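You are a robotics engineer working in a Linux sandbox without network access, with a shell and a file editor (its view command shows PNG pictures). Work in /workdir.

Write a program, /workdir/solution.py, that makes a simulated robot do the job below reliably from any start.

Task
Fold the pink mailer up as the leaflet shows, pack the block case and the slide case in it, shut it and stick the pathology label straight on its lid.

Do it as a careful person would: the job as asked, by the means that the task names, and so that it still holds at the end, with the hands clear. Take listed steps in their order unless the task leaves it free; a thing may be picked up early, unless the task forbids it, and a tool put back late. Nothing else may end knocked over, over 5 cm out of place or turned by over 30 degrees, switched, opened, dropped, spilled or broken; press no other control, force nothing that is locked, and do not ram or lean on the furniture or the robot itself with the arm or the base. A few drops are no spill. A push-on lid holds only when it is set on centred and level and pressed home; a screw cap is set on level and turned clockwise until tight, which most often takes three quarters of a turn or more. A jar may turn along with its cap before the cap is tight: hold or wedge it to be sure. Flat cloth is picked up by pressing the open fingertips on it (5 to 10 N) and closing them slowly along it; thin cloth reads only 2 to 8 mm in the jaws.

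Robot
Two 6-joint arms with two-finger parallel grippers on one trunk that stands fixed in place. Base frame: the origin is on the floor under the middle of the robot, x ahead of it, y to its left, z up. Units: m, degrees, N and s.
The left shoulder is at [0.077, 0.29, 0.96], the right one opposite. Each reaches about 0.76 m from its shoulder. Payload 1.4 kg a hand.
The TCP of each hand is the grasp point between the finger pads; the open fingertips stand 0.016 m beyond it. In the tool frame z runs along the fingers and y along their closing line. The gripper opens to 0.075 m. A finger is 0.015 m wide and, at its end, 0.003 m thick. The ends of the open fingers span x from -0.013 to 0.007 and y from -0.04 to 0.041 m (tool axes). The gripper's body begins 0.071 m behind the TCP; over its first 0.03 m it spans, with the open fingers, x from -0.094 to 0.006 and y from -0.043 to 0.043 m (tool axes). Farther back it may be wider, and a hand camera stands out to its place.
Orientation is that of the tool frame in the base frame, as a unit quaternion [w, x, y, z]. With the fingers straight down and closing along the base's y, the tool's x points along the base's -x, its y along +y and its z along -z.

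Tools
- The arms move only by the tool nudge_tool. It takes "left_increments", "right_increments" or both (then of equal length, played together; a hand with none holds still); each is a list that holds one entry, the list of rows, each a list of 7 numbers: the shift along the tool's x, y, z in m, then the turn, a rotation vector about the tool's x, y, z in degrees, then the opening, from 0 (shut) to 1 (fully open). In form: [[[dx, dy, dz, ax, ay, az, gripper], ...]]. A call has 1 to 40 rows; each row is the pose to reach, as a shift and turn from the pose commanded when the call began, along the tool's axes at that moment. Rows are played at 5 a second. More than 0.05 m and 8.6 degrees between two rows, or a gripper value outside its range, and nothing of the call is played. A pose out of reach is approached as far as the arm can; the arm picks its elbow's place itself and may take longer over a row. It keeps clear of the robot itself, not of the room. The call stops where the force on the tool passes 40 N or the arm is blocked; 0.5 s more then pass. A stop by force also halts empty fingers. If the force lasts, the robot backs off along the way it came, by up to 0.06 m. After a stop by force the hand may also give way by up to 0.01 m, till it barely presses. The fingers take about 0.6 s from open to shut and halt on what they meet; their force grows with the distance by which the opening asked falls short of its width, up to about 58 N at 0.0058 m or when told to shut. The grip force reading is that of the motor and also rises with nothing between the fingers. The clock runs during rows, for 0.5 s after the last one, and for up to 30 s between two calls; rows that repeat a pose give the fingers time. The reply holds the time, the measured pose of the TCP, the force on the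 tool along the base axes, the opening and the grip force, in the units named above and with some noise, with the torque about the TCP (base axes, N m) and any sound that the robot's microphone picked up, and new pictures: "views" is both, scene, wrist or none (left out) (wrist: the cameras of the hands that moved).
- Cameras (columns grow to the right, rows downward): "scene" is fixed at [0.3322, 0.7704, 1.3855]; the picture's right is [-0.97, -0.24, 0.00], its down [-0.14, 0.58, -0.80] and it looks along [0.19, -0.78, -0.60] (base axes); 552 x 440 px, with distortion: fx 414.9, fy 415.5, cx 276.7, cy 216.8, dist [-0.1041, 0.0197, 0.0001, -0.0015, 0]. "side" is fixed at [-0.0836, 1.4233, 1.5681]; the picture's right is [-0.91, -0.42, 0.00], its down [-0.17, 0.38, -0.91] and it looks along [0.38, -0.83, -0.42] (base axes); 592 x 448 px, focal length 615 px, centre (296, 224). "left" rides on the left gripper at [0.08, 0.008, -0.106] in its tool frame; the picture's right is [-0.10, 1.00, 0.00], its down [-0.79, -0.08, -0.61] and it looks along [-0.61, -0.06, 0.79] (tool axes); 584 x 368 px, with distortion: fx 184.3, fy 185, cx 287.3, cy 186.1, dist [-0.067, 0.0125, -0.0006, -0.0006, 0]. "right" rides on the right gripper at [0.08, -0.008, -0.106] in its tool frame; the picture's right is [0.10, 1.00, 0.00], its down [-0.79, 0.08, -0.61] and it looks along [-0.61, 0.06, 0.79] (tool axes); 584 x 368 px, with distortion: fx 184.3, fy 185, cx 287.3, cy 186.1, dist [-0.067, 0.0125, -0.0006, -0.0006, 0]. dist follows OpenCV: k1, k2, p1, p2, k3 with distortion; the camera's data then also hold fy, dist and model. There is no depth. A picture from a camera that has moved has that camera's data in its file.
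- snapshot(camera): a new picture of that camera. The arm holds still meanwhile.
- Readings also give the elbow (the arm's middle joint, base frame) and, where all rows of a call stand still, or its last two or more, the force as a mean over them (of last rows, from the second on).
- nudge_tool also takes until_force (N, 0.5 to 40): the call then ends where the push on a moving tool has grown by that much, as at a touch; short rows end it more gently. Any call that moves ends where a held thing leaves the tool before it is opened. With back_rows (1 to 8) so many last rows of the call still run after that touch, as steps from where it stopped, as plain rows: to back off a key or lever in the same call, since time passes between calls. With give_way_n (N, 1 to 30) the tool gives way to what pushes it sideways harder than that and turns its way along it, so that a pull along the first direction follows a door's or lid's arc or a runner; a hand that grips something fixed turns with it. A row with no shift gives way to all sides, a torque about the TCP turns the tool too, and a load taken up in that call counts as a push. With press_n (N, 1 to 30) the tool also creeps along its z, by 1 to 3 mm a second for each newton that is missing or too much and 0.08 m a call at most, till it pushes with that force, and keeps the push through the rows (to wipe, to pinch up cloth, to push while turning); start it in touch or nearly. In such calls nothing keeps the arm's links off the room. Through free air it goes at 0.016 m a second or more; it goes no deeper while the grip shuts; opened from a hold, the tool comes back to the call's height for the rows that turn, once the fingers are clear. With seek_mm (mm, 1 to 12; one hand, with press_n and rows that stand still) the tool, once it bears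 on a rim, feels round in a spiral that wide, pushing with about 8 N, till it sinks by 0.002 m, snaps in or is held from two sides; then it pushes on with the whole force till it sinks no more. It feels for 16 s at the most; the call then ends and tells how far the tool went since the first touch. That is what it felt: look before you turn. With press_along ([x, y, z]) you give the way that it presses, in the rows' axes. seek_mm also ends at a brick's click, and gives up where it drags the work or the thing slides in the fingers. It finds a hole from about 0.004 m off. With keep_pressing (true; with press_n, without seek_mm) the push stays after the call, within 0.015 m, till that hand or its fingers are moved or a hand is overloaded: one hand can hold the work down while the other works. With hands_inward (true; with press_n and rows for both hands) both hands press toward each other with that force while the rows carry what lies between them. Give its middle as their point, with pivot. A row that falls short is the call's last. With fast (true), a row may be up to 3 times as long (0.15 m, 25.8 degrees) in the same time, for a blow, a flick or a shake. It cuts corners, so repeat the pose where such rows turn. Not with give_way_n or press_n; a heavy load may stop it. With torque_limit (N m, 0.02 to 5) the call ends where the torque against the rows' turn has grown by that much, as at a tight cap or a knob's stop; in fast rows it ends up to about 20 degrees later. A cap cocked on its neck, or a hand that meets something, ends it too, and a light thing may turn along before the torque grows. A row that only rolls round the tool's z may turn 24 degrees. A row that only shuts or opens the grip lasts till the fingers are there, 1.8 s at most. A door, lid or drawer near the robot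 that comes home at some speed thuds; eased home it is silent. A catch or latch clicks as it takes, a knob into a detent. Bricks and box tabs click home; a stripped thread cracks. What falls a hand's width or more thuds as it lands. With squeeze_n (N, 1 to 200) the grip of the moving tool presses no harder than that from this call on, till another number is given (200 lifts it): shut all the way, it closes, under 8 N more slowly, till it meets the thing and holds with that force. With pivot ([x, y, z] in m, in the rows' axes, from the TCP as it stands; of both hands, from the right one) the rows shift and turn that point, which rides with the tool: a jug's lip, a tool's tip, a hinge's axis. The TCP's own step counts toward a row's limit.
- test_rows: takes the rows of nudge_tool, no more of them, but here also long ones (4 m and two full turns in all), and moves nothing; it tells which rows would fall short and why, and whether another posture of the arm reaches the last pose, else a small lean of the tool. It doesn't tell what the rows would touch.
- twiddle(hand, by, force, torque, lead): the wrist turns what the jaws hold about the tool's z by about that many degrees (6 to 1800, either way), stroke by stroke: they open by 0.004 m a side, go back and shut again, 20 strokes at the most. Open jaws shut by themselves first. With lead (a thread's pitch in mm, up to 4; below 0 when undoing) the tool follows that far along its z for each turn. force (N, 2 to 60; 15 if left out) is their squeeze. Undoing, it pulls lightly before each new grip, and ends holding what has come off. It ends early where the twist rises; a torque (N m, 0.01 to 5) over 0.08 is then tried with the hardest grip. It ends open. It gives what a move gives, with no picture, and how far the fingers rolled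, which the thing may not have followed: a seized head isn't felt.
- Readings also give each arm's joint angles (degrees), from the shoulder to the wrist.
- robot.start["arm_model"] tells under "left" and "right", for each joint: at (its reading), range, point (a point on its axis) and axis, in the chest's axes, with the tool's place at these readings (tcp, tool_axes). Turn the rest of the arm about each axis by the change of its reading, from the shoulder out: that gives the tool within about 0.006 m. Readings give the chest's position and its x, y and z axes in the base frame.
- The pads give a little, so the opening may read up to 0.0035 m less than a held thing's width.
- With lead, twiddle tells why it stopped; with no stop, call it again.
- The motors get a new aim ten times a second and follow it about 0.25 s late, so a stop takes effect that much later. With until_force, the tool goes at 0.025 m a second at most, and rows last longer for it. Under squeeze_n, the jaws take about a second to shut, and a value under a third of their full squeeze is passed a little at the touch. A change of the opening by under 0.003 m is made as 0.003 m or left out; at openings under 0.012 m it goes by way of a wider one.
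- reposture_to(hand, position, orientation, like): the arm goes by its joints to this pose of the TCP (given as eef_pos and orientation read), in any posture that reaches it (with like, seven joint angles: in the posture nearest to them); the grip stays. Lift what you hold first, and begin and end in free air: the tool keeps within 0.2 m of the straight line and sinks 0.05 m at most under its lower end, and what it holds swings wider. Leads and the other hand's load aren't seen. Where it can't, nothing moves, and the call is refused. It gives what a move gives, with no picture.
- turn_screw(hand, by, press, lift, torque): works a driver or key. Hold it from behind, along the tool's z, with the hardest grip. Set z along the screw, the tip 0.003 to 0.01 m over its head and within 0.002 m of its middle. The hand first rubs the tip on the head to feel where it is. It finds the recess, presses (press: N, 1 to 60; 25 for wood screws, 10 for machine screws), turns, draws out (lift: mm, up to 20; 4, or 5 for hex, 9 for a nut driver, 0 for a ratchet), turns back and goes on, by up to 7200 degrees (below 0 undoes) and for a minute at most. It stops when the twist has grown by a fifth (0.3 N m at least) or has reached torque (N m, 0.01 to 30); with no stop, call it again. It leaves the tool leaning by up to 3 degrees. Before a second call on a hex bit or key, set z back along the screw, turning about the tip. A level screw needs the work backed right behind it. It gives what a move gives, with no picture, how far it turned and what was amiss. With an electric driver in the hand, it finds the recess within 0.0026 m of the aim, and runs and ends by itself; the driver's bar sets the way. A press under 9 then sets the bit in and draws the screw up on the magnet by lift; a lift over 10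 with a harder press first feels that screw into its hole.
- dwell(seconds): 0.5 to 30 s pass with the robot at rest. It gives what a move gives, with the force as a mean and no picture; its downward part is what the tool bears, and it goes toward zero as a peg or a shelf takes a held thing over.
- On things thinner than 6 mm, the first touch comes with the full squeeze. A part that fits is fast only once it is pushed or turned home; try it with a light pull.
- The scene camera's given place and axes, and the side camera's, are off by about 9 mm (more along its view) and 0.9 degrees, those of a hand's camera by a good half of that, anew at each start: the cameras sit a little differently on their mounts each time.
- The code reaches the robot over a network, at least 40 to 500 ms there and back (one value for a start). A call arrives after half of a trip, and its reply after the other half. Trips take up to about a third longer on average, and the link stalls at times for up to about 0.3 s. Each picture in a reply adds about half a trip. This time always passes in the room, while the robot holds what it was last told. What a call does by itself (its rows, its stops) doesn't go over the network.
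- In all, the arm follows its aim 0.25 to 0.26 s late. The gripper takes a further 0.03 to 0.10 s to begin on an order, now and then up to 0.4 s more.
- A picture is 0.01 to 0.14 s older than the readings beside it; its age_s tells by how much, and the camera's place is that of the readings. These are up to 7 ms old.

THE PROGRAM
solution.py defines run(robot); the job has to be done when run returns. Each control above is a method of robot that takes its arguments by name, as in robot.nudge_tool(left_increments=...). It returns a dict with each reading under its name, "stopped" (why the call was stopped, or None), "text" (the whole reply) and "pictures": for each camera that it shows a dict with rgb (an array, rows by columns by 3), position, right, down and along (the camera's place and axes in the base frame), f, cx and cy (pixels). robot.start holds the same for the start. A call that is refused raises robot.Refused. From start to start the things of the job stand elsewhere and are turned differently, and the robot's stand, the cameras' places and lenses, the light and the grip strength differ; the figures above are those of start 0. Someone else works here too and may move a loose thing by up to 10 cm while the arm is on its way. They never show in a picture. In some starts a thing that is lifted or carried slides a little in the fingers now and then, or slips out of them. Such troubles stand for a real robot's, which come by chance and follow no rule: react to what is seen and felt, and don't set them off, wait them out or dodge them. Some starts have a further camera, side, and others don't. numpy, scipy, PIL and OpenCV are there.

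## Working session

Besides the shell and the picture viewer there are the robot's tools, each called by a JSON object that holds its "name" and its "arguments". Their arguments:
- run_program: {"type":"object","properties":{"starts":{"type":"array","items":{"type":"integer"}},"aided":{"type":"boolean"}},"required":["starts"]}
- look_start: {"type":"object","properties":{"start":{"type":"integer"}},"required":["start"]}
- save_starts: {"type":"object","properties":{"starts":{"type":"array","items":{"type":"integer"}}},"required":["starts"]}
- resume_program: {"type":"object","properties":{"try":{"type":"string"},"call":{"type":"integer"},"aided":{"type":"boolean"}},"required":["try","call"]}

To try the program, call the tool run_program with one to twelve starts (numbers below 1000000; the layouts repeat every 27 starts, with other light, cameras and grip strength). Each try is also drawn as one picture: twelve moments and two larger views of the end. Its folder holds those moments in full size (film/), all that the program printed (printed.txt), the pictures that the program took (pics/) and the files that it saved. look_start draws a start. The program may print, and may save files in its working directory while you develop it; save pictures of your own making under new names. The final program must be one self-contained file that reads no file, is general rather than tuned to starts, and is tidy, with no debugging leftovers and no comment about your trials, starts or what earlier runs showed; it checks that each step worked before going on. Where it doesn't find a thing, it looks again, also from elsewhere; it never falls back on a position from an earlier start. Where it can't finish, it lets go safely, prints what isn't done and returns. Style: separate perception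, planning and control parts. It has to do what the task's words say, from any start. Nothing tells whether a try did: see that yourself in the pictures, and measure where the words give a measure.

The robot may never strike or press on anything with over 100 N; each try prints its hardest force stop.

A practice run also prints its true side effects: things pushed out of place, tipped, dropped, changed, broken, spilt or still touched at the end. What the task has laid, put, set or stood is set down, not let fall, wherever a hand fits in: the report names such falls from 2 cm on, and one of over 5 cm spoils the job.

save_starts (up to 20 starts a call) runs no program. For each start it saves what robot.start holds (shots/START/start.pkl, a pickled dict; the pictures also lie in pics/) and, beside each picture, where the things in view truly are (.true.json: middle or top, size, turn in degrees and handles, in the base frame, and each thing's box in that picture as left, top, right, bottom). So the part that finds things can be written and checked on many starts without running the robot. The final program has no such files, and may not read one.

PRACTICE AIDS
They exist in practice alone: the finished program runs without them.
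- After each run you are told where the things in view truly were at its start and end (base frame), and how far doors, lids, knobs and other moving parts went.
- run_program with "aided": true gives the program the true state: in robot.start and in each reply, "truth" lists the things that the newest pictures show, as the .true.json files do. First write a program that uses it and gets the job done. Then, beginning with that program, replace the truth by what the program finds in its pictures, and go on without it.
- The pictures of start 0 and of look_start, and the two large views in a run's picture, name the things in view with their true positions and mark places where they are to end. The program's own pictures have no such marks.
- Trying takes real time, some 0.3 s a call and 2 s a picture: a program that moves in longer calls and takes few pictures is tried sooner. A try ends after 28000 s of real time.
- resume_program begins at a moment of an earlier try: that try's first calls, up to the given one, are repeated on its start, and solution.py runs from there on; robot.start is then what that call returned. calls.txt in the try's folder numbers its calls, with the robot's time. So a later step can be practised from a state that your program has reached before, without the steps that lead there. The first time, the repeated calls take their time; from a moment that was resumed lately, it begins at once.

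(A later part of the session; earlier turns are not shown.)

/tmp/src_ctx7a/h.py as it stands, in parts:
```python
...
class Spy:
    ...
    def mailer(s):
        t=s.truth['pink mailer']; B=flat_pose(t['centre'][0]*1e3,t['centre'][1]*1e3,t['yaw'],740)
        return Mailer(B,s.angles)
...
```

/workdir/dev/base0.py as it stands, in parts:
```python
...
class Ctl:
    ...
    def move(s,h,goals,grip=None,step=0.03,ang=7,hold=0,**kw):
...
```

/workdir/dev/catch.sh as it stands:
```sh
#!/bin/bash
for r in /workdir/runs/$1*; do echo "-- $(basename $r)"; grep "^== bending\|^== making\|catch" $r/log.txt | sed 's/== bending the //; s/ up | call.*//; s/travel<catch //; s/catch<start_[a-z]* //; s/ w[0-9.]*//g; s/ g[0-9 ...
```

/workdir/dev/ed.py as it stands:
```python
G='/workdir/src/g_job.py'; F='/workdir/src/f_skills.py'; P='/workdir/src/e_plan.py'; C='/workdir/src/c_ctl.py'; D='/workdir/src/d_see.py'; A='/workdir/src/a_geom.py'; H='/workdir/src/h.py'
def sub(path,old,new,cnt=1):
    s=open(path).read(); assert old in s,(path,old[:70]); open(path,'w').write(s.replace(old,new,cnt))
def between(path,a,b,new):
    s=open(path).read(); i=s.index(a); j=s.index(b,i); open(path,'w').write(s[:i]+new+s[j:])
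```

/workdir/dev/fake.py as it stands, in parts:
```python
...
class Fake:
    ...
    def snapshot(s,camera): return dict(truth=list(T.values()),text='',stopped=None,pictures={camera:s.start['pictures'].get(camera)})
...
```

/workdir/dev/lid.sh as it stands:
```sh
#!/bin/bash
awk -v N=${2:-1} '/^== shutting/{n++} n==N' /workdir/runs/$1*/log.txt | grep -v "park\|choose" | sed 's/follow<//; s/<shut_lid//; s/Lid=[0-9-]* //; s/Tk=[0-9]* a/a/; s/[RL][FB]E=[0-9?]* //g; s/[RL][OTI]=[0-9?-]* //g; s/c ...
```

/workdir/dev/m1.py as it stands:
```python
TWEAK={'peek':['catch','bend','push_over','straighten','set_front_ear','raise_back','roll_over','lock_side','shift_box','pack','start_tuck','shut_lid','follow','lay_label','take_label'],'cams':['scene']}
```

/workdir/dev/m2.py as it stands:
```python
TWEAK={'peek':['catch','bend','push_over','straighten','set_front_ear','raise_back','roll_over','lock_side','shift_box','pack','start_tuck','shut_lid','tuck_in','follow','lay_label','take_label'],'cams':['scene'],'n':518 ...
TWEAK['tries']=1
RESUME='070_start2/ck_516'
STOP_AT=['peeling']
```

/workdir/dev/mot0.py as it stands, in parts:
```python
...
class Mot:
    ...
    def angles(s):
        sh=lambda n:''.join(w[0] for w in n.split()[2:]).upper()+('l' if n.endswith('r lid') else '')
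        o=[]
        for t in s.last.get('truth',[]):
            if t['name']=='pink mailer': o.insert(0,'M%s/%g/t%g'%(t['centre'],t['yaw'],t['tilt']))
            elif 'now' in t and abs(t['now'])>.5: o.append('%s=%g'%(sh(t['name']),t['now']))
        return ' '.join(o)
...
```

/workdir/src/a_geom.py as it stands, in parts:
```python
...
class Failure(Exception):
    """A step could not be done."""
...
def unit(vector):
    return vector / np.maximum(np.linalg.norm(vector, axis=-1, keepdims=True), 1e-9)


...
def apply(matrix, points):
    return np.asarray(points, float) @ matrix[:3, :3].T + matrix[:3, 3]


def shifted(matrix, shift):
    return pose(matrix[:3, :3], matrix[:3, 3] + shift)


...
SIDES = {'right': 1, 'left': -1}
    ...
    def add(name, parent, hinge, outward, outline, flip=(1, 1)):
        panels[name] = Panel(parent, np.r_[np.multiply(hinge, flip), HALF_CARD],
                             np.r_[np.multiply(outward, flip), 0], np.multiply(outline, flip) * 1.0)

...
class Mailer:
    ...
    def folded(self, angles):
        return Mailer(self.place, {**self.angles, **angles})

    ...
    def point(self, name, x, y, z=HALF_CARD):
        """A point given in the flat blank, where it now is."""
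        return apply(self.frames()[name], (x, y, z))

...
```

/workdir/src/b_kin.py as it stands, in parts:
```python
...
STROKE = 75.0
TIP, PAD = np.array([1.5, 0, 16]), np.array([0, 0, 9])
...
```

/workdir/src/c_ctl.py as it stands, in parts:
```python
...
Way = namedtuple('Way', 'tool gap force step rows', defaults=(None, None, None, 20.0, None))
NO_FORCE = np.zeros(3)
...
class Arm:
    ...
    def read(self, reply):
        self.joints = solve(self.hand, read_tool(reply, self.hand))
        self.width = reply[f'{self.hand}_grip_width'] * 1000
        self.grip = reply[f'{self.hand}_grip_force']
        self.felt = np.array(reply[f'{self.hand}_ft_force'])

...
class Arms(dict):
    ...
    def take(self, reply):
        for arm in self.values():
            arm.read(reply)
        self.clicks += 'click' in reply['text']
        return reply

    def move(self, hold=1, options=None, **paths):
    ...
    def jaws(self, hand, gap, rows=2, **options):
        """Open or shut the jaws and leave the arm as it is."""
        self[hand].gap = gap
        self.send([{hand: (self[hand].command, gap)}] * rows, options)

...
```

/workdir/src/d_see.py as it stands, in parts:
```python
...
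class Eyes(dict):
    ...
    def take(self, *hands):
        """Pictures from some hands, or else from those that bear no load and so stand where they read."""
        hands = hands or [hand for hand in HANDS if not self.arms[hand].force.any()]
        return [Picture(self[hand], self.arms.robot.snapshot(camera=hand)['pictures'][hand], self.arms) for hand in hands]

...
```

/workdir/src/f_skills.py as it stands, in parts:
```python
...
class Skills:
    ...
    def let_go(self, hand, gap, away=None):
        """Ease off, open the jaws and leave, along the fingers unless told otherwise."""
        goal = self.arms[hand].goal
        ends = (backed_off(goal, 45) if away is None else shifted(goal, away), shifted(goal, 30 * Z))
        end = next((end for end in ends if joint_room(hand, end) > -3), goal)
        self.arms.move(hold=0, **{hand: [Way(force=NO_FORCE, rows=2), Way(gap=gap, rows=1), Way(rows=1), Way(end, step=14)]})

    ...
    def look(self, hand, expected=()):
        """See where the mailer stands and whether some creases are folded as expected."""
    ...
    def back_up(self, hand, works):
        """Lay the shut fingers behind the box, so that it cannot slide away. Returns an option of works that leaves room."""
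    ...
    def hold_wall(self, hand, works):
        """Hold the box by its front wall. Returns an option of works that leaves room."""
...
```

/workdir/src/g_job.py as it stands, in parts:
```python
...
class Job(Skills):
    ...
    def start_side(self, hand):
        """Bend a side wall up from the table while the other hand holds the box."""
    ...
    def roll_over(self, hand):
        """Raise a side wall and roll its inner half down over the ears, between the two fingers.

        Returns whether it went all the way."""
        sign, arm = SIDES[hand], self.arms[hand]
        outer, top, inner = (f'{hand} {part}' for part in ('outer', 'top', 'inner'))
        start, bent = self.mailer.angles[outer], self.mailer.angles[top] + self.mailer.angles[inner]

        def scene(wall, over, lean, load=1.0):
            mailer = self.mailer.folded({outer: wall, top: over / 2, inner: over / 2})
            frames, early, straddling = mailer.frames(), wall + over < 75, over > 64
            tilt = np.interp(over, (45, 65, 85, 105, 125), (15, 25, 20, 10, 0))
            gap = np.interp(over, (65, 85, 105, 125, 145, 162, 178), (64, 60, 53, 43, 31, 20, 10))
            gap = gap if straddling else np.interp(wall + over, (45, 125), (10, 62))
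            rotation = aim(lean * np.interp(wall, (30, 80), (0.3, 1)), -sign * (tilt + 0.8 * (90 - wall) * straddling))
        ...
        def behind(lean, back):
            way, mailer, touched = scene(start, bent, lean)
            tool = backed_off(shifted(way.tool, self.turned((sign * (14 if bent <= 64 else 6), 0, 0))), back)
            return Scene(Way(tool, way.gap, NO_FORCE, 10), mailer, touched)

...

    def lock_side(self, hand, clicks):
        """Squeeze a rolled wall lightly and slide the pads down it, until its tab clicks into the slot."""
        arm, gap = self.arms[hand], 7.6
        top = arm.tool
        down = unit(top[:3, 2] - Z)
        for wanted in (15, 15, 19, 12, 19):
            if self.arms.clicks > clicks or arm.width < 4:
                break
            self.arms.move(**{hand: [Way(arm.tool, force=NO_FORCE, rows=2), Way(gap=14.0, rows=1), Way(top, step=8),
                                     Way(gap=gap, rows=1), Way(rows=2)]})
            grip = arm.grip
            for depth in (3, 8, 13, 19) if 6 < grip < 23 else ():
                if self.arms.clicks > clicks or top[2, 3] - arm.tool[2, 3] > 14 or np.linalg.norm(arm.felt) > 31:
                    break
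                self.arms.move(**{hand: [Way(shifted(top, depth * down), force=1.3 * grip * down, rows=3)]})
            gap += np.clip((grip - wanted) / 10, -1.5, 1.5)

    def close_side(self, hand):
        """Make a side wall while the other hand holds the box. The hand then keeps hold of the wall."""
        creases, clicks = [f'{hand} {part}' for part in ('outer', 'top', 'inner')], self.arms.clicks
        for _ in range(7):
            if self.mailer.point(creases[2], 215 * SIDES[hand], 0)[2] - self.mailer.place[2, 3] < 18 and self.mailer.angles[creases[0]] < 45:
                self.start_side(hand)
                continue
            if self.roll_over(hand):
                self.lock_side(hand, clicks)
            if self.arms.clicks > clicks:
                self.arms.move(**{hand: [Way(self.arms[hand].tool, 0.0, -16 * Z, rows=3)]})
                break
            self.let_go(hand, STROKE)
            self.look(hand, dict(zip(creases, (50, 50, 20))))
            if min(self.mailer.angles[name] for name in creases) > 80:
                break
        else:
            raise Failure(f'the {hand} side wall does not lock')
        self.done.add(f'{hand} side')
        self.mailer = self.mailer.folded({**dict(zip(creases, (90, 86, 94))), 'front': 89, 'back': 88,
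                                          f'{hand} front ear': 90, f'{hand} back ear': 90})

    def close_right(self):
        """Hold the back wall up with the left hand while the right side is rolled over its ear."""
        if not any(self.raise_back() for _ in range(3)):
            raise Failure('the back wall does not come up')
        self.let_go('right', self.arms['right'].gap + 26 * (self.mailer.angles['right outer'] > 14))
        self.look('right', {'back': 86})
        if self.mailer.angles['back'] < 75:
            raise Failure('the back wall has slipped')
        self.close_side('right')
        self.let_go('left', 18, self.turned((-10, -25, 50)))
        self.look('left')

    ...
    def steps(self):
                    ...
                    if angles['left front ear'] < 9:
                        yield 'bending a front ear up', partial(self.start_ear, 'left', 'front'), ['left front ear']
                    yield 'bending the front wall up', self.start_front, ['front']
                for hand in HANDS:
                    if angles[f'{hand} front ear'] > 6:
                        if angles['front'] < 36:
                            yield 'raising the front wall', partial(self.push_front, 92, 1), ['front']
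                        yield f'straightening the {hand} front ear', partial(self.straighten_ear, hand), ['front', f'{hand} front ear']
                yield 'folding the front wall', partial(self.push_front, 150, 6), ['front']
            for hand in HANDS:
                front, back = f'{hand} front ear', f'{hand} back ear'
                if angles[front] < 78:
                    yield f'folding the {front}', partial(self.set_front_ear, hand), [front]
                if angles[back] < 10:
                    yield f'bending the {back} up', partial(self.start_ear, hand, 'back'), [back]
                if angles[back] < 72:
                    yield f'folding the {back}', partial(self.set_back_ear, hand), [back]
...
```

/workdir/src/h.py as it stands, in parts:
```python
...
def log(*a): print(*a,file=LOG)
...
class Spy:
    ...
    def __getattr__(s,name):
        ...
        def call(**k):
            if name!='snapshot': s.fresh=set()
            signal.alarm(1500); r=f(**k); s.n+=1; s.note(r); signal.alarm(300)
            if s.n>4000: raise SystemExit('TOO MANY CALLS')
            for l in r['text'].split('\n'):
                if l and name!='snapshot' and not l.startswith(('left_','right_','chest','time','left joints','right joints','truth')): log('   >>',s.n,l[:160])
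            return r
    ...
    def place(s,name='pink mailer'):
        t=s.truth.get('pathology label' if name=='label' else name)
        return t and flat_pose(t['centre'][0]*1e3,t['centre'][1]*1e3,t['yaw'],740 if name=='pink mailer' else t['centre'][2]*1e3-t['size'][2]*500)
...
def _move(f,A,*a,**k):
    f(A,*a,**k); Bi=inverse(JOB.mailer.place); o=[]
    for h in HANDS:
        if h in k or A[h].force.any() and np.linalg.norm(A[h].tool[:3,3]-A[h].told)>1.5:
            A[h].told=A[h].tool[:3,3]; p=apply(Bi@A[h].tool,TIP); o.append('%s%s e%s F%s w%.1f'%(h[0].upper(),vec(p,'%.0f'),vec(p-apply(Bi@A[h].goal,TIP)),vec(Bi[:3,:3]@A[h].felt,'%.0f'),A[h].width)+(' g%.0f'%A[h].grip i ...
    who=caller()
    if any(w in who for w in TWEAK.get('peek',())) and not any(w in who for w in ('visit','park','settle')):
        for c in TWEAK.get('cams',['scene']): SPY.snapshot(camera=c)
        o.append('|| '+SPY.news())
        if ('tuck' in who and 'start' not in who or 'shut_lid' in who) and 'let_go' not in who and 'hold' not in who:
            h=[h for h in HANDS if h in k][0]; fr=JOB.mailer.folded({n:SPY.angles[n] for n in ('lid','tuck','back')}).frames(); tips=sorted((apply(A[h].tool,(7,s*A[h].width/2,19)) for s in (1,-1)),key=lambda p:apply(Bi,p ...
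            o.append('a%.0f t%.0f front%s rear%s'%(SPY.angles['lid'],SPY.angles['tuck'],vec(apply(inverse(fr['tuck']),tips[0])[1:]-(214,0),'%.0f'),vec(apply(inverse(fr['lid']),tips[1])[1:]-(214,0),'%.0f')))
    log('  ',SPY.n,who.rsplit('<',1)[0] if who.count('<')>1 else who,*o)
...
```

```bash
cd /workdir && dev/lid.sh 074
```

```text
== shutting the lid | call 518 1041s
 520 let_go<withdraw R[78 -41 81] e[-1.4 4.7 0.1] F[-2 1 -0] w20.4 || M(402 68|-90 t0) F=90 B=89 Tk=48 RW=97 LT=82
 525 travel<approach L[5 52 225] e[1.9 -2.0 -1.4] F[0 -2 -1] w65.6 || LW=100 a-1 t48 front[65 -14] rear[57 -25]
 SEE#0 0.69 0s [409.1 59.3 -90.0] moved[3.3 0.4 0.0]1.2 F=92 B=89 Tk=50 RW=96 LW=99
 true M(402 68 1|-90 t0) F=90? B=89 Tk=48 RW=97 LW=100 | err [8.7 7.1 -3.6]-0.0 LI=-5
 529 tuck_in L[2 58 205] e[-1.0 -1.5 0.5] F[0 0 0] w65.6 || a-1 t48 front[46 -4] rear[37 -33]
 531 tuck_in L[2 44 195] e[-0.7 -0.1 -4.8] F[0 2 1] w65.6 || a4 t50 front[42 -1] rear[23 -33]
 533 tuck_in L[2 29 185] e[-0.9 -1.0 -7.0] F[1 4 0] w65.6 || a9 t58 front[41 0] rear[11 -29]
 535 tuck_in L[2 21 176] e[-1.0 -0.6 -5.7] F[1 4 2] w65.6 || a11 t66 front[41 1] rear[2 -25]
 537 tuck_in L[2 21 169] e[-1.0 1.1 -1.3] F[1 2 2] w65.6 || a11 t75 front[41 2] rear[-4 -23]
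 539 tuck_in L[2 20 161] e[-0.9 2.1 1.3] F[-1 0 3] w60.2 || a10 t89 front[42 2] rear[-10 -16]
 541 tuck_in L[2 20 150] e[-0.8 3.3 -0.1] F[-1 -1 4] w49.0 || a8 t105 front[43 3] rear[-20 -6]
 543 tuck_in L[1 25 143] e[-2.1 3.9 0.5] F[-1 -3 3] w49.0 || a8 t115 front[42 4] rear[-28 -10]
 545 tuck_in L[2 11 135] e[-1.0 -5.8 -6.0] F[0 3 4] w42.2 || a15 t115 front[44 2] rear[-32 0]
 547 tuck_in L[2 10 135] e[-1.0 -0.8 -1.6] F[-1 1 5] w42.2 || a16 t115 front[43 3] rear[-33 -0]
 548 travel<visit R[83 -101 193] e[0.9 -0.7 -2.0] F[-1 2 1] w20.4
 SEE#1 0.60 1s [411.4 63.9 -90.4] moved[-1.3 2.5 0.0]0.8 F=94 B=89 Tk=117 RW=95 LW=99
 true M(402 68 1|-90 t0) F=90 B=91 Tk=115 RW=97 LW=100 | err [4.1 9.4 -3.6]-0.4 Lid=3 F=4 LI=-5
 551 tuck_in L[2 5 131] e[-0.8 2.0 2.1] F[-0 0 8] w42.5 g5 || a20 t115 front[44 2] rear[-34 2]
 553 tuck_in L[2 3 128] e[-0.9 5.3 6.6] F[-2 -1 9] w42.8 g5 || a22 t115 front[45 2] rear[-35 2]
 555 tuck_in L[1 -2 123] e[-1.5 6.8 9.4] F[-1 -3 10] w42.8 g6 || a28 t115 front[44 2] rear[-36 2]
 557 tuck_in L[0 -13 106] e[-2.3 2.1 1.4] F[0 -3 6] w42.5 g4 || M(408 71|-90 t0) a46 t115 front[38 3] rear[-41 -0]
 >> 558 stopped in row 1 (left hand): the held thing left the tool; the commanded pose is now the measured one
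 560 tuck_in L[-4 -10 95] e[-6.4 9.8 -0.7] F[2 -1 3] w42.2 || M(415 74|-90 t0) a55 t115 front[37 12] rear[-49 -5]
 >> 561 stopped in row 1 (left hand): the held thing left the tool; the commanded pose is now the measured one
 563 tuck_in L[-8 -12 85] e[-11.0 11.6 -0.7] F[2 1 1] w42.2 || M(417 78|-90 t0) a64 t113 front[37 16] rear[-52 -5]
 >> 564 stopped in row 1 (left hand): the held thing left the tool; the commanded pose is now the measured one
 566 shut_lid L[1 -21 87] e[-2.2 4.9 -1.6] F[1 -0 2] w42.2 || M(421 79|-90 t0) a67 t105 front[26 7] rear[-45 -1]
 568 shut_lid L[-1 -26 85] e[-3.9 4.3 -5.7] F[-1 -1 2] w50.0 || M(418 80|-90 t0) a70 t104 front[19 -3] rear[-46 1]
 570 shut_lid L[-2 -36 80] e[-4.9 3.4 -5.2] F[-0 2 1] w66.6 || M(415 81|-90 t0) a72 t103 front[22 -21] rear[-45 3]
 572 shut_lid L[-4 -45 68] e[-6.7 -2.8 -7.3] F[-0 3 2] w66.6 || M(408 82|-91 t0) a84 t95 front[13 -27] rear[-38 4]
 574 shut_lid L[-6 -49 59] e[-9.0 -5.3 -7.3] F[-0 -2 9] w66.6 || a92 t88 front[10 -30] rear[-34 4]
 576 shut_lid L[-8 -50 58] e[-11.1 -6.7 -8.9] F[-1 -1 15] w66.6 || a92 t88 front[12 -31] rear[-33 5]
 579 let_up L[3 -36 94] e[-0.3 7.4 2.5] F[0 -0 -1] w66.6 || a92 t88 front[-22 -16] rear[-49 -32]
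 581 rise L[3 -37 136] e[0.6 6.0 3.8] F[0 0 -1] w66.6 || a92 t88 front[-64 -17] rear[-49 -73]
 582 travel<visit L[-80 -127 147] e[-1.4 0.3 1.9] F[0 1 1] w66.6
 SEE#2 0.64 2s [415.4 78.2 -90.5] moved[-3.4 -7.6 0.0]-0.0 F=94 B=87 Tk=88 RW=96 LW=99
 true M(406 84 1|-90 t0) F=89 B=91? Tk=88 RW=97? LW=100 | err [5.8 9.4 -3.6]-0.5 !! Lid=13 F=5 LI=-5
== stop at call 584
EXIT 
== end call 584 1132s M(406 84 1|-90 t0) F=89 B=91? Tk=88 RW=97? LW=100
```

```bash
cd /workdir
python3 - <<'E'
exec(open('/workdir/dev/ed.py').read())
between(F,"    def back_up(","    def hold_wall(","")
E
sed -i "s/'shut_lid',/'shut_lid','tuck_in',/" dev/m1.py
cat > dev/side.sh <<'E'
#!/bin/bash
awk '/^== making/{p=1} /^== (slid|pack|fold|bend)/{p=0} p' /workdir/runs/$1/log.txt | grep -v "park\|choose\|visit\|catch\|settle\|${X:-@@@}" | sed 's/<close_side//; s/<close_right//; s/roll_over/roll/; s/lock_side/lock/; s/raise_back/rb/; s/; the commanded.*//; s/ | err.*//; s/\.[0-9]\([] ]\)\([-0-9F ]\)/\1\2/g; s/  */ /g' | cut -c1-${W:-150}
E
chmod +x dev/side.sh; X="raise_back\|rise<" dev/side.sh 070_start4 | head -75
```

```text
== making the back and right walls | call 299 519s
 300 travel<approach R[102 9 23] e[0 -1 2] F[-0 2 -1] w0.0 g41
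 SEE#41 0.82 0s [419 89 -89] moved[0 -3 0]0 F=78 RFE=94 RBE=97 LFE=93 LBE=100
 true M(409 90 1|-89 t0) F=80 RFE=96 RBE=96 LFE=93 LBE=98
 322 let_go R[122 -0 40] e[-1 1 -0] F[-1 1 -1] w0.0 g40
 SEE#42 0.77 1s [419 88 -88] moved[2 -3 0]0 F=80 B=86 RFE=94 RBE=96 LFE=93 LBE=76
 true M(408 91 2|-88 t0) F=80 B=88 RFE=96 RBE=96? LFE=93 LBE=75
 SEE#43 0.78 1s [417 90 -89] moved[-1 -2 0]-0 F=84 B=86 RFE=94 RBE=94 RT=4 LFE=93 LBE=76
 true M(407 92 2|-89 t0) F=80 B=88 RFE=96 RBE=96 RT=4? LFE=93 LBE=76
 SEE#44 0.80 1s [417 90 -89] moved[-0 -0 0]-0 F=85 B=86 RFE=95 RBE=94 RO=13 RT=12 LFE=92 LBE=76
 true M(408 92 2|-89 t0) F=80 B=88 RFE=96? RBE=96 RO=32? RT=14? LFE=93 LBE=76
 344 travel<roll R[213 -0 26] e[3 -2 0] F[2 -3 1] w9.9 || RO=12 RT=14 RI=1
 346 roll R[81 -7 93] e[-1 -5 -5] F[3 -2 1] w61.4 || M(406 94|-90 t0) RO=91 RT=33 RI=11 LBE=78
 348 roll R[64 -6 54] e[2 -4 -3] F[1 -1 2] w52.8 || RT=79 RI=29
 350 roll R[72 -3 31] e[6 -2 -2] F[-2 -1 3] w30.7 || RFE=92 RI=76
 352 roll R[81 -0 27] e[2 0 4] F[-3 1 0] w10.6 || RBE=90 RT=70 RI=110
 354 lock R[81 0 27] e[-0 0 0] F[-3 1 1] w8.6 g35 || 
 356 lock R[79 -2 27] e[-2 -1 0] F[-2 1 -0] w9.9 g12 || 
 358 lock R[83 -2 5] e[1 -2 -19] F[-2 -1 8] w9.9 || M(407 91|-89 t0)
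 360 lock R[80 -2 25] e[-1 -2 -1] F[-0 -0 -1] w12.9 || 
 362 lock R[81 -0 26] e[-0 -0 -0] F[-1 0 0] w8.6 g26 || 
 364 lock R[82 1 26] e[0 0 -0] F[-1 0 -2] w10.9 || 
 >> 365 stopped in row 2 (right hand): the held thing left the tool
 366 let_go L[-89 28 34] e[-2 -4 -4] F[0 1 9] w2.0 g53 R[78 -20 65] e[-3 3 -0] F[-1 1 0] w74.6
 SEE#45 0.65 2s [420 88 -88] moved[2 3 0]1 F=86 B=86 RFE=99 RBE=93 RO=51 RT=82 RI=24 LFE=92 LBE=77
 true M(408 91 2|-88 t0) F=81 B=88 RFE=86? RBE=89 RO=73? RT=46? RI=69? LFE=93 LBE=75
 370 travel<roll R[104 -2 58] e[0 -0 -2] F[2 -2 0] w52.5 || RFE=84 RO=52 RT=43 RI=66 LBE=75
 372 roll R[65 -4 50] e[3 -3 -7] F[1 -0 1] w52.8 || RFE=87 RO=81 RI=76
 374 roll R[65 -4 50] e[3 -3 -7] F[1 -1 0] w52.8 || 
 376 roll R[79 -6 27] e[13 -4 -7] F[-1 1 1] w30.7 || RO=89 RT=64 RI=100
 378 roll R[83 -2 20] e[4 -0 -2] F[-4 1 -1] w10.2 || M(410 89|-86 t0) RT=70 RI=110
 380 lock R[82 -2 20] e[-0 0 -0] F[1 -1 2] w8.6 g32 || RFE=90
 382 lock R[82 -1 20] e[-0 0 -0] F[-3 1 -1] w12.2 g3 || 
 384 lock R[82 -1 20] e[-0 0 -0] F[-1 -0 0] w8.6 g31 || 
 386 lock R[81 -1 20] e[-1 0 0] F[-1 0 -0] w10.2 || 
 388 lock R[82 -0 21] e[-0 1 0] F[0 -1 0] w9.2 g8 || 
 390 lock R[82 -1 18] e[-0 -0 1] F[2 -3 12] w9.2 g8 || 
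 392 lock R[83 -0 15] e[-0 -0 2] F[1 -5 12] w9.2 g13 || 
 394 lock R[83 -0 14] e[-0 -1 7] F[3 -6 15] w9.2 g13 || 
 396 lock R[83 1 12] e[0 -2 10] F[3 -7 17] w9.2 g14 || RT=73 RI=107
 397 let_go R[83 -15 41] e[0 4 0] F[-1 2 -0] w74.6
 SEE#46 0.73 2s [422 86 -86] moved[1 1 0]2 F=86 B=86 RFE=99 RBE=93 RO=89 RT=106 RI=80 LFE=91 LBE=77
 true M(411 89 2|-86 t0) F=82 B=88 RFE=90? RBE=90 RO=90? RT=73? RI=106 LFE=93 LBE=72
 401 travel<roll R[103 -4 26] e[17 -3 4] F[5 -4 5] w9.6 || 
 403 roll R[109 -2 22] e[24 -1 0] F[2 -2 3] w9.9 || RT=70
 405 roll R[109 -2 22] e[24 -1 0] F[2 -1 4] w9.6 || 
 407 roll R[109 -2 22] e[24 -1 0] F[3 -3 4] w9.6 || 
 409 roll R[109 -2 22] e[24 -1 0] F[4 -0 4] w9.6 || 
 411 lock R[114 -1 23] e[4 1 0] F[-1 2 0] w7.3 || 
 413 lock R[108 -2 22] e[-0 0 0] F[2 -1 1] w6.6 || 
 415 lock R[111 -4 21] e[1 -1 -1] F[1 -1 0] w5.0 || 
 417 lock R[105 1 25] e[-3 3 2] F[1 -1 -0] w3.3 || 
 418 let_go L[-98 29 34] e[-8 -2 -4] F[-0 2 9] w2.0 g53 R[109 -21 60] e[4 3 -1] F[-1 1 0] w74.6
 SEE#47 0.71 1s [417 99 -91] moved[-13 -4 0]-5 F=86 B=87 RFE=99 RBE=93 RO=92 RT=103 RI=82 LFE=88 LBE=79
 true M(405 103 1|-91 t0) F=82 B=89 RFE=90? RBE=90 RO=90? RT=70? RI=109 LFE=93 LBE=80
 421 let_go L[-89 7 93] e[-0 2 4] F[0 1 -1] w18.2
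 SEE#48 0.47 0s [412 101 -91] moved[-2 -4 0]0 F=87 B=92 RFE=90 RBE=90 RO=90 RT=86 RI=94 LFE=90 LBE=80
 true M(402 102 1|-90 t0) F=83 B=45? RFE=89 RBE=84 RO=52 RT=40 RI=66 LFE=93 LBE=80
== making the left wall | call 424 718s
 431 travel<approach R[41 -60 86] e[1 -5 -1] F[-1 -0 0] w25.7
 SEE#49 0.06 1s NONE
 434 hold_wall<close_left R[41 -55 48] e[1 -0 0] F[0 1 1] w25.7
 435 hold_wall<close_left R[43 -54 46] e[3 -0 -1] F[-2 -1 15] w2.6 g53
 SEE#50 0.49 1s [406 102 -91] moved[-0 -5 0]0 F=93 B=90 RFE=90 RBE=90 RO=90 RT=86 RI=94 LFE=92 LBE=79
 true M(398 102 2|-90 t0) F=89 B=44 RFE=89 RBE=84 RO=51 RT=40 RI=66 LFE=93 LBE=80 LT=3?
 SEE#51 0.45 1s [404 103 -91] moved[-0 -2 0]-0 F=96 B=89 RFE=90 RBE=90 RO=90 RT=86 RI=94 LFE=93 LBE=79 LO=15 LT=9 LI=3
 true M(398 102 2|-90 t0) F=90 B=44 RFE=89 RBE=84 RO=51 RT=40 RI=66 LFE=93 LBE=80 LO=15? LT=9
 455 travel<roll L[-213 4 29] e[-3 1 1] F[-2 2 -1] w9.9 || LO=14 LT=9 LI=1
 457 roll L[-82 -7 96] e[1 -5 -3] F[-2 0 2] w61.4 || LBE=90 LO=90 LT=30 LI=12
 459 roll L[-65 -7 52] e[-3 -5 -5] F[-1 -1 2] w52.8 || LT=96
 461 roll L[-72 -5 33] e[-6 -3 -1] F[2 -0 3] w31.0 || LT=99 LI=52
 >> 462 heard: click
 >> 462 stopped in row 6 (left hand): the held thing left the tool
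 464 roll L[-80 -0 29] e[-1 1 5] F[4 -4 8] w9.2 g8 || LFE=90 LT=82 LI=99
 465 close_side<close_left L[-82 -4 27] e[-1 -3 -1] F[2 3 11] w8.6 g53
```

```bash
cd /workdir && for s in 1 8 2 17; do echo "--- $s"; X="raise_back\|rise<\|SEE" dev/side.sh 070_start$s | awk '/^ true/&&!t{t=1;print;next} /^==/{t=0} /^ true/{next} /roll|lock|click|let_go/{print}' | sed 's/ e\[[^]]*\]//; s/ [0-9]* roll / r /; s/ [0-9]* lock / k /; s/ [0-9]* travel<roll.*//; s/ [0-9]* let_go.*/ GO/; s/|| //; s/M([^)]*)//' | grep -v "w[3-6][0-9]\.[0-9] *$" | tr '\n' ';' | sed 's/  */ /g' | cut -c1-2600; echo; done
```

```text
--- 1
 true F=85 RFE=96 RBE=98 LFE=90 LBE=100; GO;; r L[-88 31 22] F[-0 -2 11] w2.0 g60 R[83 -5 94] e[-0 -3 -4] F[2 -1 0] w61.8 RO=91 RT=32 RI=12 LFE=93; r R[65 -5 53] F[1 -1 1] w52.8 RT=93; r R[74 -3 32] F[-1 0 2] w31.6 RFE=90 RBE=90 RT=97 RI=55; r R[82 -1 30] F[-3 -1 3] w9.3 g7 RT=79 RI=101; >> 336 heard: click; k R[82 -1 30] F[-2 1 -0] w9.0 g17 F=88; GO; true F=88 B=87 RFE=90 RBE=90 RO=90 RT=80 RI=101 LFE=91 LBE=80? LO=42? LT=4?;; r L[-82 -5 97] F[-3 -1 0] w61.8 LFE=91 LBE=90 LO=90 LT=29 LI=13; r L[-65 -6 52] F[-1 -2 1] w53.1 LT=99; r L[-72 -6 31] F[2 -0 2] w31.6 LI=56; >> 362 heard: click; r L[-80 -3 21] F[3 0 2] w10.7 LT=82 LI=99; GO; GO;

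--- 8
 true F=82 RFE=95 RBE=96 LFE=91 LBE=98; GO;; r R[81 -4 95] F[3 -1 1] w61.6 RO=91 RT=33 RI=11; r R[63 -3 55] F[2 -1 3] w52.6 RT=85 RI=19; r R[74 -0 33] F[-2 -0 3] w31.2 RFE=92 RBE=93 RT=89 RI=64; r R[82 2 32] F[-3 1 3] w9.7 g3 RBE=90 RT=78 RI=103; k R[82 2 32] F[-3 1 -0] w9.4 g11 ; >> 371 heard: click; k R[83 2 28] F[2 -5 14] w9.4 g11 F=85; GO; true F=88 B=87 RFE=90 RBE=90 RO=90 RT=80 RI=100 LFE=91 LBE=79? LT=13?;; r L[-79 -6 95] F[-2 0 2] w62.4 LBE=90 LO=90 LT=34 LI=11; r L[-65 -7 52] F[-0 -1 2] w52.6 LT=97; r L[-72 -6 32] F[1 -1 2] w30.8 LI=53; >> 397 heard: click; r L[-82 -3 21] F[3 -0 2] w10.5 RI=100 LT=82 LI=98; GO; GO;

--- 2
 true F=79 RFE=95 RBE=100 LFE=93 LBE=98?; GO;; r R[81 -6 93] F[5 -2 1] w62.6 RO=91 RT=34 RI=10 LBE=79; r R[62 -2 55] F[2 -2 2] w53.0 RT=77 RI=29; r R[75 1 40] F[-3 2 2] w30.9 RFE=89 RBE=92 RI=78; r R[79 2 38] F[-4 0 5] w10.5 g5 RT=70 RI=109; k R[79 4 40] F[-0 1 0] w9.2 g11 RI=112; k R[80 4 35] F[0 -5 15] w9.2 g12 ; k R[80 4 35] F[3 -7 16] w9.2 g12 ; k R[80 5 32] F[3 -7 17] w9.2 g13 ; k R[80 6 28] F[3 -7 18] w9.2 g13 RI=109; k R[77 4 33] F[-1 2 0] w8.8 g23 ; k R[77 4 34] F[-1 0 -0] w8.5 g48 ; k R[78 5 33] F[-4 3 0] w12.9 ; k R[77 3 34] F[-1 -0 -2] w8.5 g48 ; GO;; r R[65 -1 50] F[2 -1 1] w51.0 RFE=87 RO=81 RI=78; r R[77 1 39] F[-2 1 1] w30.6 RO=88 RT=60 RI=97; r R[81 -0 21] F[-5 2 0] w10.5 F=82 RT=69 RI=111; k R[81 1 23] F[4 -3 0] w8.8 g21 ; k R[85 -1 11] F[0 -8 27] w8.8 g21 RT=72 RI=108 LBE=77; k L[-88 24 33] F[1 1 10] w2.0 g55 R[86 -0 11] e[4 -1 -3] F[2 -9 28] w8.8 g22 RFE=90 RT=76 RI=105; k R[86 -1 9] F[2 -9 28] w8.8 g22 RT=78 RI=102; >> 347 heard: click; k R[85 0 8] F[4 -10 30] w9.2 g22 F=85; GO; true F=87 B=88 RFE=90 RBE=90 RO=90 RT=82 RI=98 LFE=93 LBE=79? LT=17?;; r L[-78 -7 96] F[-2 2 0] w62.2 LO=90 LT=34 LI=9; r L[-62 -8 53] F[-1 1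 1] w53.4 LBE=90 LT=96; r L[-69 -6 31] F[1 1 2] w30.6 LFE=90 LI=53; r L[-78 -5 30] F[3 -6 13] w10.5 g10 LT=70 LI=107; k L[-77 -6 30] F[-1 0 -1] w8.8 g13 LI=110; >> 374 heard: click; k L[-76 -7 27] F[0 -7 20] w9.5 g15 F=87 LT=82 LI=98; GO; GO;

--- 17
 true F=86 RFE=95 RBE=102 LFE=92 LBE=100; GO;; r R[85 -6 94] F[3 -1 2] w61.6 RO=91 RT=30 RI=12 LBE=80; r R[64 -6 51] F[1 -1 2] w52.6 RT=98; r R[72 -4 31] F[-2 1 2] w31.6 RFE=92 RBE=94 RI=56; r L[-90 20 33] F[-1 -3 13] w2.0 g50 R[82 1 29] e[3 2 6] F[-4 1 1] w10.5 RFE=90 RBE=90 RT=80 RI=100; k R[82 2 29] F[-3 2 0] w9.4 g11 ; k R[83 2 24] F[-0 -4 14] w9.4 g13 ; k R[82 3 20] F[0 -6 16] w9.4 g14 ; k R[82 4 15] F[2 -5 15] w9.4 g15 RT=83 RI=98; k R[82 6 10] F[1 -6 15] w9.4 g13 ; k R[80 0 27] F[-4 3 -0] w9.4 g14 ; k R[84 1 21] F[1 -8 20] w9.4 g18 ; k R[83 2 19] F[1 -7 19] w9.4 g18 RT=87 RI=94; k R[83 3 15] F[1 -7 21] w9.4 g20 ; k R[83 4 10] F[2 -8 19] w9.4 g19 RT=90 RI=90; k R[81 1 27] F[-1 3 -0] w9.4 g15 ; k R[84 2 20] F[-1 -6 19] w9.0 g18 ; k R[84 3 17] F[1 -5 20] w9.4 g19 ; k R[84 4 14] F[2 -6 20] w9.4 g18 RT=93 RI=88; k L[-88 20 33] F[0 -1 12] w2.0 g50 R[81 -1 19] e[-0 -2 -9] F[-3 3 -4] w9.0 g19 ; k R[85 -1 10] F[-1 -7 18] w9.0 g19 ; k R[82 2 27] F[-0 -0 -0] w9.0 g30 ; GO; GO; true F=90 B=90 RFE=90 RBE=90 RO=90 RT=90 RI=89 LFE=92 LBE=80?;; r L[-83 -2 97] F[-3 -1 2] w61.6 LBE=90 LO=90 LT=29 LI=13; r L[-67 -4 53] F[-1 -0 2] w52.6 R[43 -53 44] e[2 -3 -3] F[-1 1 11] w2.7 g50 LO=88 LT=97; r L[-74 -3 31] F[1 1 2] w30.8 LI=53; >> 441 heard: click; r L[-82 -1 27] F[2 -2 6] w9.4 g6 LT=81 LI=100; GO; GO;
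```

```bash
cd /workdir; grep -c click runs/070_start17/calls.txt; grep -rl click runs/070_start17 --include=*.txt; for s in 0 1 2 4 8 17; do echo "-- $s"; awk '/^== /{p=/folding the front wall|front ear/&&!/bending|straight/} p' runs/070_start$s/log.txt | grep "bend<\|true\|SEE" | awk '/bend</{b=$0; next} {if(b){print b; b=""; k=2} if(k>0){print; k--}}' | cut -c1-150; grep -A8 "== making the back" runs/070_start$s/log.txt | grep -m1 true | cut -c1-60; done
```

```text
0
runs/070_start17/log.txt
-- 0
   124 bend<push_over L[-58 -15 30] e[-5.7 -2.5 2.6] F[1 -5 8] w0.0 g34 || 
 SEE#18 0.88 1s [416.8 139.6 -92.4] moved[0.3 0.4 0.0]-0.1 F=86 RFE=-10 LFE=-3
   true M(414 140 1|-92 t0) F=86 RFE=-11 LFE=-3 | err [0.3 2.8 -3.6]-0.4  
-- 1
   164 bend<push_over L[-58 -17 31] e[-5.9 -4.1 3.5] F[-2 -5 9] w0.0 g39 || 
 SEE#27 0.86 1s [442.9 50.1 -90.4] moved[-0.1 0.3 0.0]-0.0 F=87 RFE=-12 LFE=-6
   true M(452 49 1|-91 t0) F=87 RFE=-13 LFE=-6 | err [-0.9 -9.1 -2.4]0.6  
   true M(450 50 1|-94 t0) F=85 RFE=96 RBE=98 LFE=90 LBE=100
-- 2
   118 bend<push_over L[-58 -11 32] e[-6.4 1.7 4.5] F[-1 -6 9] w0.0 g40 || RFE=-23 LFE=-24
 SEE#18 0.92 1s [420.2 212.1 -94.2] moved[0.3 0.4 0.0]-0.0 F=86 RFE=-11 LFE=-5
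   true M(408 217 1|-94 t0) F=86 RFE=-12 LFE=-5 | err [4.0 12.5 -3.6]-0.2  
   true M(403 209 2|-90 t0) F=79 RFE=95 RBE=100 LFE=93 LBE=9
-- 4
   141 bend<push_over L[-57 -14 31] e[-5.5 -1.1 3.3] F[-3 -6 11] w0.0 g40 || RFE=-22 LFE=-23
 SEE#22 0.80 1s [418.5 91.3 -88.3] moved[-0.2 0.7 0.0]0.2 F=87 RFE=-12 LFE=-7
   true M(404 93 1|-88 t0) F=86 RFE=-12 LFE=-6 | err [2.2 14.4 -3.7]-0.3  
   true M(409 90 1|-89 t0) F=80 RFE=96 RBE=96 LFE=93 LBE=98 
-- 8
   151 bend<push_over L[-58 -15 30] e[-5.8 -2.3 2.6] F[-1 -6 10] w0.0 g43 || 
 SEE#24 0.88 1s [415.6 147.4 -92.5] moved[-0.2 0.1 0.0]-0.1 F=88 RFE=-13 LFE=-8
   true M(419 148 1|-93 t0) F=87 RFE=-13 LFE=-7 | err [0.7 -3.4 -2.2]0.5  
   true M(424 145 1|-91 t0) F=82 RFE=95 RBE=96 LFE=91 LBE=98
-- 17
   162 bend<push_over L[-56 -14 31] e[-4.1 -1.2 4.0] F[-2 -6 9] w0.0 g34 || RFE=-22 LFE=-23
 SEE#26 0.86 1s [426.0 36.5 -86.5] moved[-0.1 0.4 0.0]-0.1 F=86 RFE=-10 LFE=-5
   true M(427 39 1|-86 t0) F=87 RFE=-11 LFE=-5 | err [2.4 -1.2 -2.2]-0.5  
   true M(420 44 1|-89 t0) F=86 RFE=95 RBE=102 LFE=92 LBE=10
```

```bash
cd /workdir && grep -n click runs/070_start17/log.txt; for s in 2 4 8 17; do echo "-- $s"; awk '/^== /{p=/folding the .* front ear/} p' runs/070_start$s/log.txt | grep "set_front_ear\|true\|choose\|FAIL" | grep -v "hold_down" | sed 's/ | err.*//; s/set_front_ear/sfe/; s/\.[0-9]\([] ]\)\([-0-9F ]\)/\1\2/g; s/  */ /g' | cut -c1-150; done
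```

```text
377:   >> 441 heard: click
-- 2
 127 travel<sfe L[-102 -46 40] e[2 -5 -2] F[-1 -1 0] w2.4 g26 || LFE=30
 129 sfe L[-56 -46 39] e[-2 -0 -3] F[-1 2 -2] w2.4 g26 || F=84 LFE=157
 132 rise<sfe L[-79 -21 80] e[-0 5 1] F[1 -1 0] w22.4 || M(410 218|-95 t0) LFE=93
 true M(410 218 1|-95 t0) F=84 RFE=-12 LFE=93
 true M(405 210 1|-91 t0) F=84 RFE=-12 LFE=93 LBE=98
 182 travel<sfe R[114 -31 44] e[8 1 2] F[5 -2 2] w2.0 g55 || F=78 RFE=44
 184 sfe L[-26 23 3] e[-1 -0 -0] F[0 -0 19] w0.0 g42 R[37 -47 42] e[-8 0 2] F[0 -1 -1] w2.0 g55 || RFE=161
 187 rise<sfe R[78 -17 71] e[-0 5 -7] F[-0 0 -0] w22.1 || RFE=95
 true M(404 210 1|-91 t0) F=79 RFE=95 LFE=93 LBE=98
-- 4
 true M(404 93 1|-88 t0) F=86 RFE=-12 LFE=-6
 154 travel<sfe L[-104 -46 40] e[0 -4 -3] F[-2 -2 -0] w2.3 g42 || LFE=30
 156 sfe L[-53 -47 40] e[0 -1 -2] F[2 2 -0] w2.3 g41 || LFE=158
 159 rise<sfe L[-75 -22 79] e[4 4 0] F[1 1 -1] w22.1 || LFE=93
 true M(404 93 1|-88 t0) F=86 RFE=-12 LFE=93
 true M(404 93 1|-88 t0) F=86 RFE=-12 LFE=93 LBE=98
 210 travel<sfe R[109 -43 41] e[5 -2 -1] F[4 -2 0] w2.3 g53 || RFE=31
 212 sfe R[46 -45 42] e[-8 0 -0] F[-5 1 0] w2.0 g53 || F=84 RFE=162
 215 rise<sfe R[76 -25 77] e[-2 1 -2] F[-0 -0 -1] w22.1 || RFE=96
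 true M(404 92 1|-88 t0) F=85 RFE=96 LFE=93 LBE=98
-- 8
 160 travel<sfe L[-102 -46 40] e[1 -5 -2] F[-1 -2 -1] w2.3 g29 || LFE=29
 162 sfe L[-58 -47 41] e[-4 -0 -1] F[-0 2 -1] w2.3 g29 || F=84 LFE=155
 165 rise<sfe L[-78 -22 79] e[0 4 0] F[0 0 0] w22.2 || LFE=91
 true M(420 149 1|-94 t0) F=85 RFE=-13 LFE=91
 true M(420 149 1|-94 t0) F=85 RFE=-13 LFE=91 LBE=98
 234 travel<sfe R[110 -29 45] e[7 5 2] F[5 -1 1] w2.0 g56 || F=81 RFE=44
 236 sfe R[36 -44 44] e[-13 3 2] F[-4 1 -1] w2.0 g56 || RFE=162
 239 rise<sfe R[78 -21 77] e[-0 4 -1] F[0 -1 0] w21.8 || RFE=95
 true M(420 148 1|-94 t0) F=82 RFE=95 LFE=91 LBE=98
-- 17
 true M(427 39 1|-86 t0) F=87 RFE=-11 LFE=-5
 175 travel<sfe L[-104 -47 40] e[-0 -6 -2] F[-0 -1 0] w2.3 g24 || LFE=30
 177 sfe L[-59 -48 41] e[-5 -2 -1] F[1 1 -1] w2.7 g26 || LFE=155
 180 rise<sfe L[-77 -23 78] e[2 3 -1] F[-0 -0 -1] w22.2 || LFE=92
 true M(426 39 1|-86 t0) F=85 RFE=-11 LFE=92
 true M(422 45 1|-88 t0) F=85 RFE=-11 LFE=92 LBE=100
 267 travel<sfe R[107 -45 40] e[3 -4 -3] F[2 -3 -0] w2.3 g35 || RFE=32
 269 sfe R[47 -49 41] e[-6 -3 -1] F[-3 0 0] w2.3 g34 || RFE=160
 272 rise<sfe R[75 -23 77] e[-4 3 -1] F[-0 -1 -0] w22.2 || RFE=95
 true M(420 44 1|-89 t0) F=86 RFE=95 LFE=92 LBE=100
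```

```bash
cd /workdir && python3 - <<'E'
exec(open('/workdir/dev/ed.py').read())
between(G,"    def lock_side(","    def close_right(",'''    def lock_side(self, hand, clicks):
        """Squeeze a rolled wall lightly near its foot and slide the pads down it, until its tab clicks into the slot."""
        arm, floor = self.arms[hand], self.mailer.place[2, 3]
        top = shifted(arm.tool, (floor + 24 - apply(arm.tool, TIP)[2]) * Z)
        down = unit(top[:3, 2] - Z)
        for squeeze in (14, 20, 20, 24):
            if self.arms.clicks > clicks or arm.width < 4:
                break
            self.arms.move(**{hand: [Way(arm.tool, force=NO_FORCE, rows=2), Way(gap=16.0, rows=1), Way(top, step=8)]})
            self.arms.jaws(hand, 0.0, 3, squeeze_n=squeeze)
            force = min(1.2 * arm.grip, 28) * down
            for depth in (3, 8, 13, 19):
                if self.arms.clicks > clicks or apply(arm.tool, TIP)[2] < floor + 8 or np.linalg.norm(arm.felt) > 31:
                    break
                self.arms.move(**{hand: [Way(shifted(top, depth * down), force=force, rows=3)]})
        self.arms.move(options={'squeeze_n': 200}, **{hand: [Way(arm.tool, 0.0, -16 * Z, rows=3)]})

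    def close_side(self, hand):
        """Make a side wall while the other hand holds the box. The hand then keeps hold of the wall.

        Without a click, the wall counts as locked only if it stays shut by itself again and again."""
        creases, clicks, stayed = [f'{hand} {part}' for part in ('outer', 'top', 'inner')], self.arms.clicks, 0
        for _ in range(8):
            if self.mailer.point(creases[2], 215 * SIDES[hand], 0)[2] - self.mailer.place[2, 3] < 18 and self.mailer.angles[creases[0]] < 45:
                self.start_side(hand)
                continue
            if self.roll_over(hand):
                self.lock_side(hand, clicks)
                if self.arms.clicks > clicks or stayed > 1:
                    break
            self.let_go(hand, STROKE)
            self.look(hand, dict(zip(creases, (50, 50, 20))))
            stayed = stayed + 1 if sum(self.mailer.angles[name] for name in creases) > 250 else 0
        else:
            raise Failure(f'the {hand} side wall does not lock')
        self.done.add(f'{hand} side')
        self.mailer = self.mailer.folded({**dict(zip(creases, (90, 86, 94))), 'front': 89, 'back': 88,
                                          f'{hand} front ear': 90, f'{hand} back ear': 90})

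''')
sub(G,"start, bent = self.mailer.angles[outer], self.mailer.angles[top] + self.mailer.angles[inner]","start, bent = min(self.mailer.angles[outer], 90), min(self.mailer.angles[top] + self.mailer.angles[inner], 140)")
sub(G,"(14 if bent <= 64 else 6)","(6 if 64 < bent < 140 else 13)")
sub(G,"self.push_front, 150, 6)","self.push_front, 157, 6)")
sub(C,"        self.clicks += 'click' in reply['text']\n        return reply\n","        return self.listen(reply)\n\n    def listen(self, reply):\n        self.clicks += 'click' in reply['text']\n        return reply\n\n    def snapshot(self, hand):\n        return self.listen(self.robot.snapshot(camera=hand))['pictures'][hand]\n")
sub(D,"self.arms.robot.snapshot(camera=hand)['pictures'][hand]","self.arms.snapshot(hand)")
sub(H,"if l and name!='snapshot' and","if l and (name!='snapshot' or 'heard' in l) and")
sub(H,"SPY.snapshot(camera=c)\n","A.listen(SPY.snapshot(camera=c))\n")
E
grep -n "snapshot" dev/fake.py | cut -c1-200; sed -i "s/070_start2\/ck_516/070_start4\/ck_299/; s/'n':518/'n':301/; s/^STOP_AT.*/STOP_AT=['packing','sliding the box']/" dev/m2.py; ./mk dev/m2.py && timeout 200 python3 dev/fake.py 4 | tail -5; grep "choose\|FAIL\|==" /tmp/fake/4/log.txt | head
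```

```text
44:    def snapshot(s,camera): return dict(truth=list(T.values()),text='',stopped=None,pictures={camera:s.start['pictures'].get(camera)})
== making the back and right walls | call 301 0s
   choose 8 fit_beside<hold_down<raise_back 24 [None] [103.  48.  20.  50.  21.   9.   8. 299. 294. 306. 286.]
   choose 9 raise_back<close_right 7 [8, np.float64(55.946730273316376)] [108.  80.  20.  50.   9.  10.  38. 293. 287. 300. 280.]
   choose 7 raise_back<close_right 7 [-3, 86] [ 74.  38.  20.  50.  16.   7.  11. 334. 328. 341. 321.]
   choose 20 start_side<close_side<close_right 1 [] [ 93. 170.  20.  50. 177.  40.  64. 109. 106.  92.  78.]
   choose 14 roll_over<close_side<close_right 1 [30] [189.  84.  20.  50.  70.  14.  33. 162. 156. 169. 149.]
== making the left wall | call 346 83s
   choose 20 start_side<close_side<close_left 1 [] [ 88. 173.  20.  50. 177.  40.  56. 396. 391. 403. 383.]
   choose 6 roll_over<close_side<close_left 5 [30] [153.  79.  20.   6.  81.  10.  25. 306. 300. 313. 293.]
== stop at call 372
```

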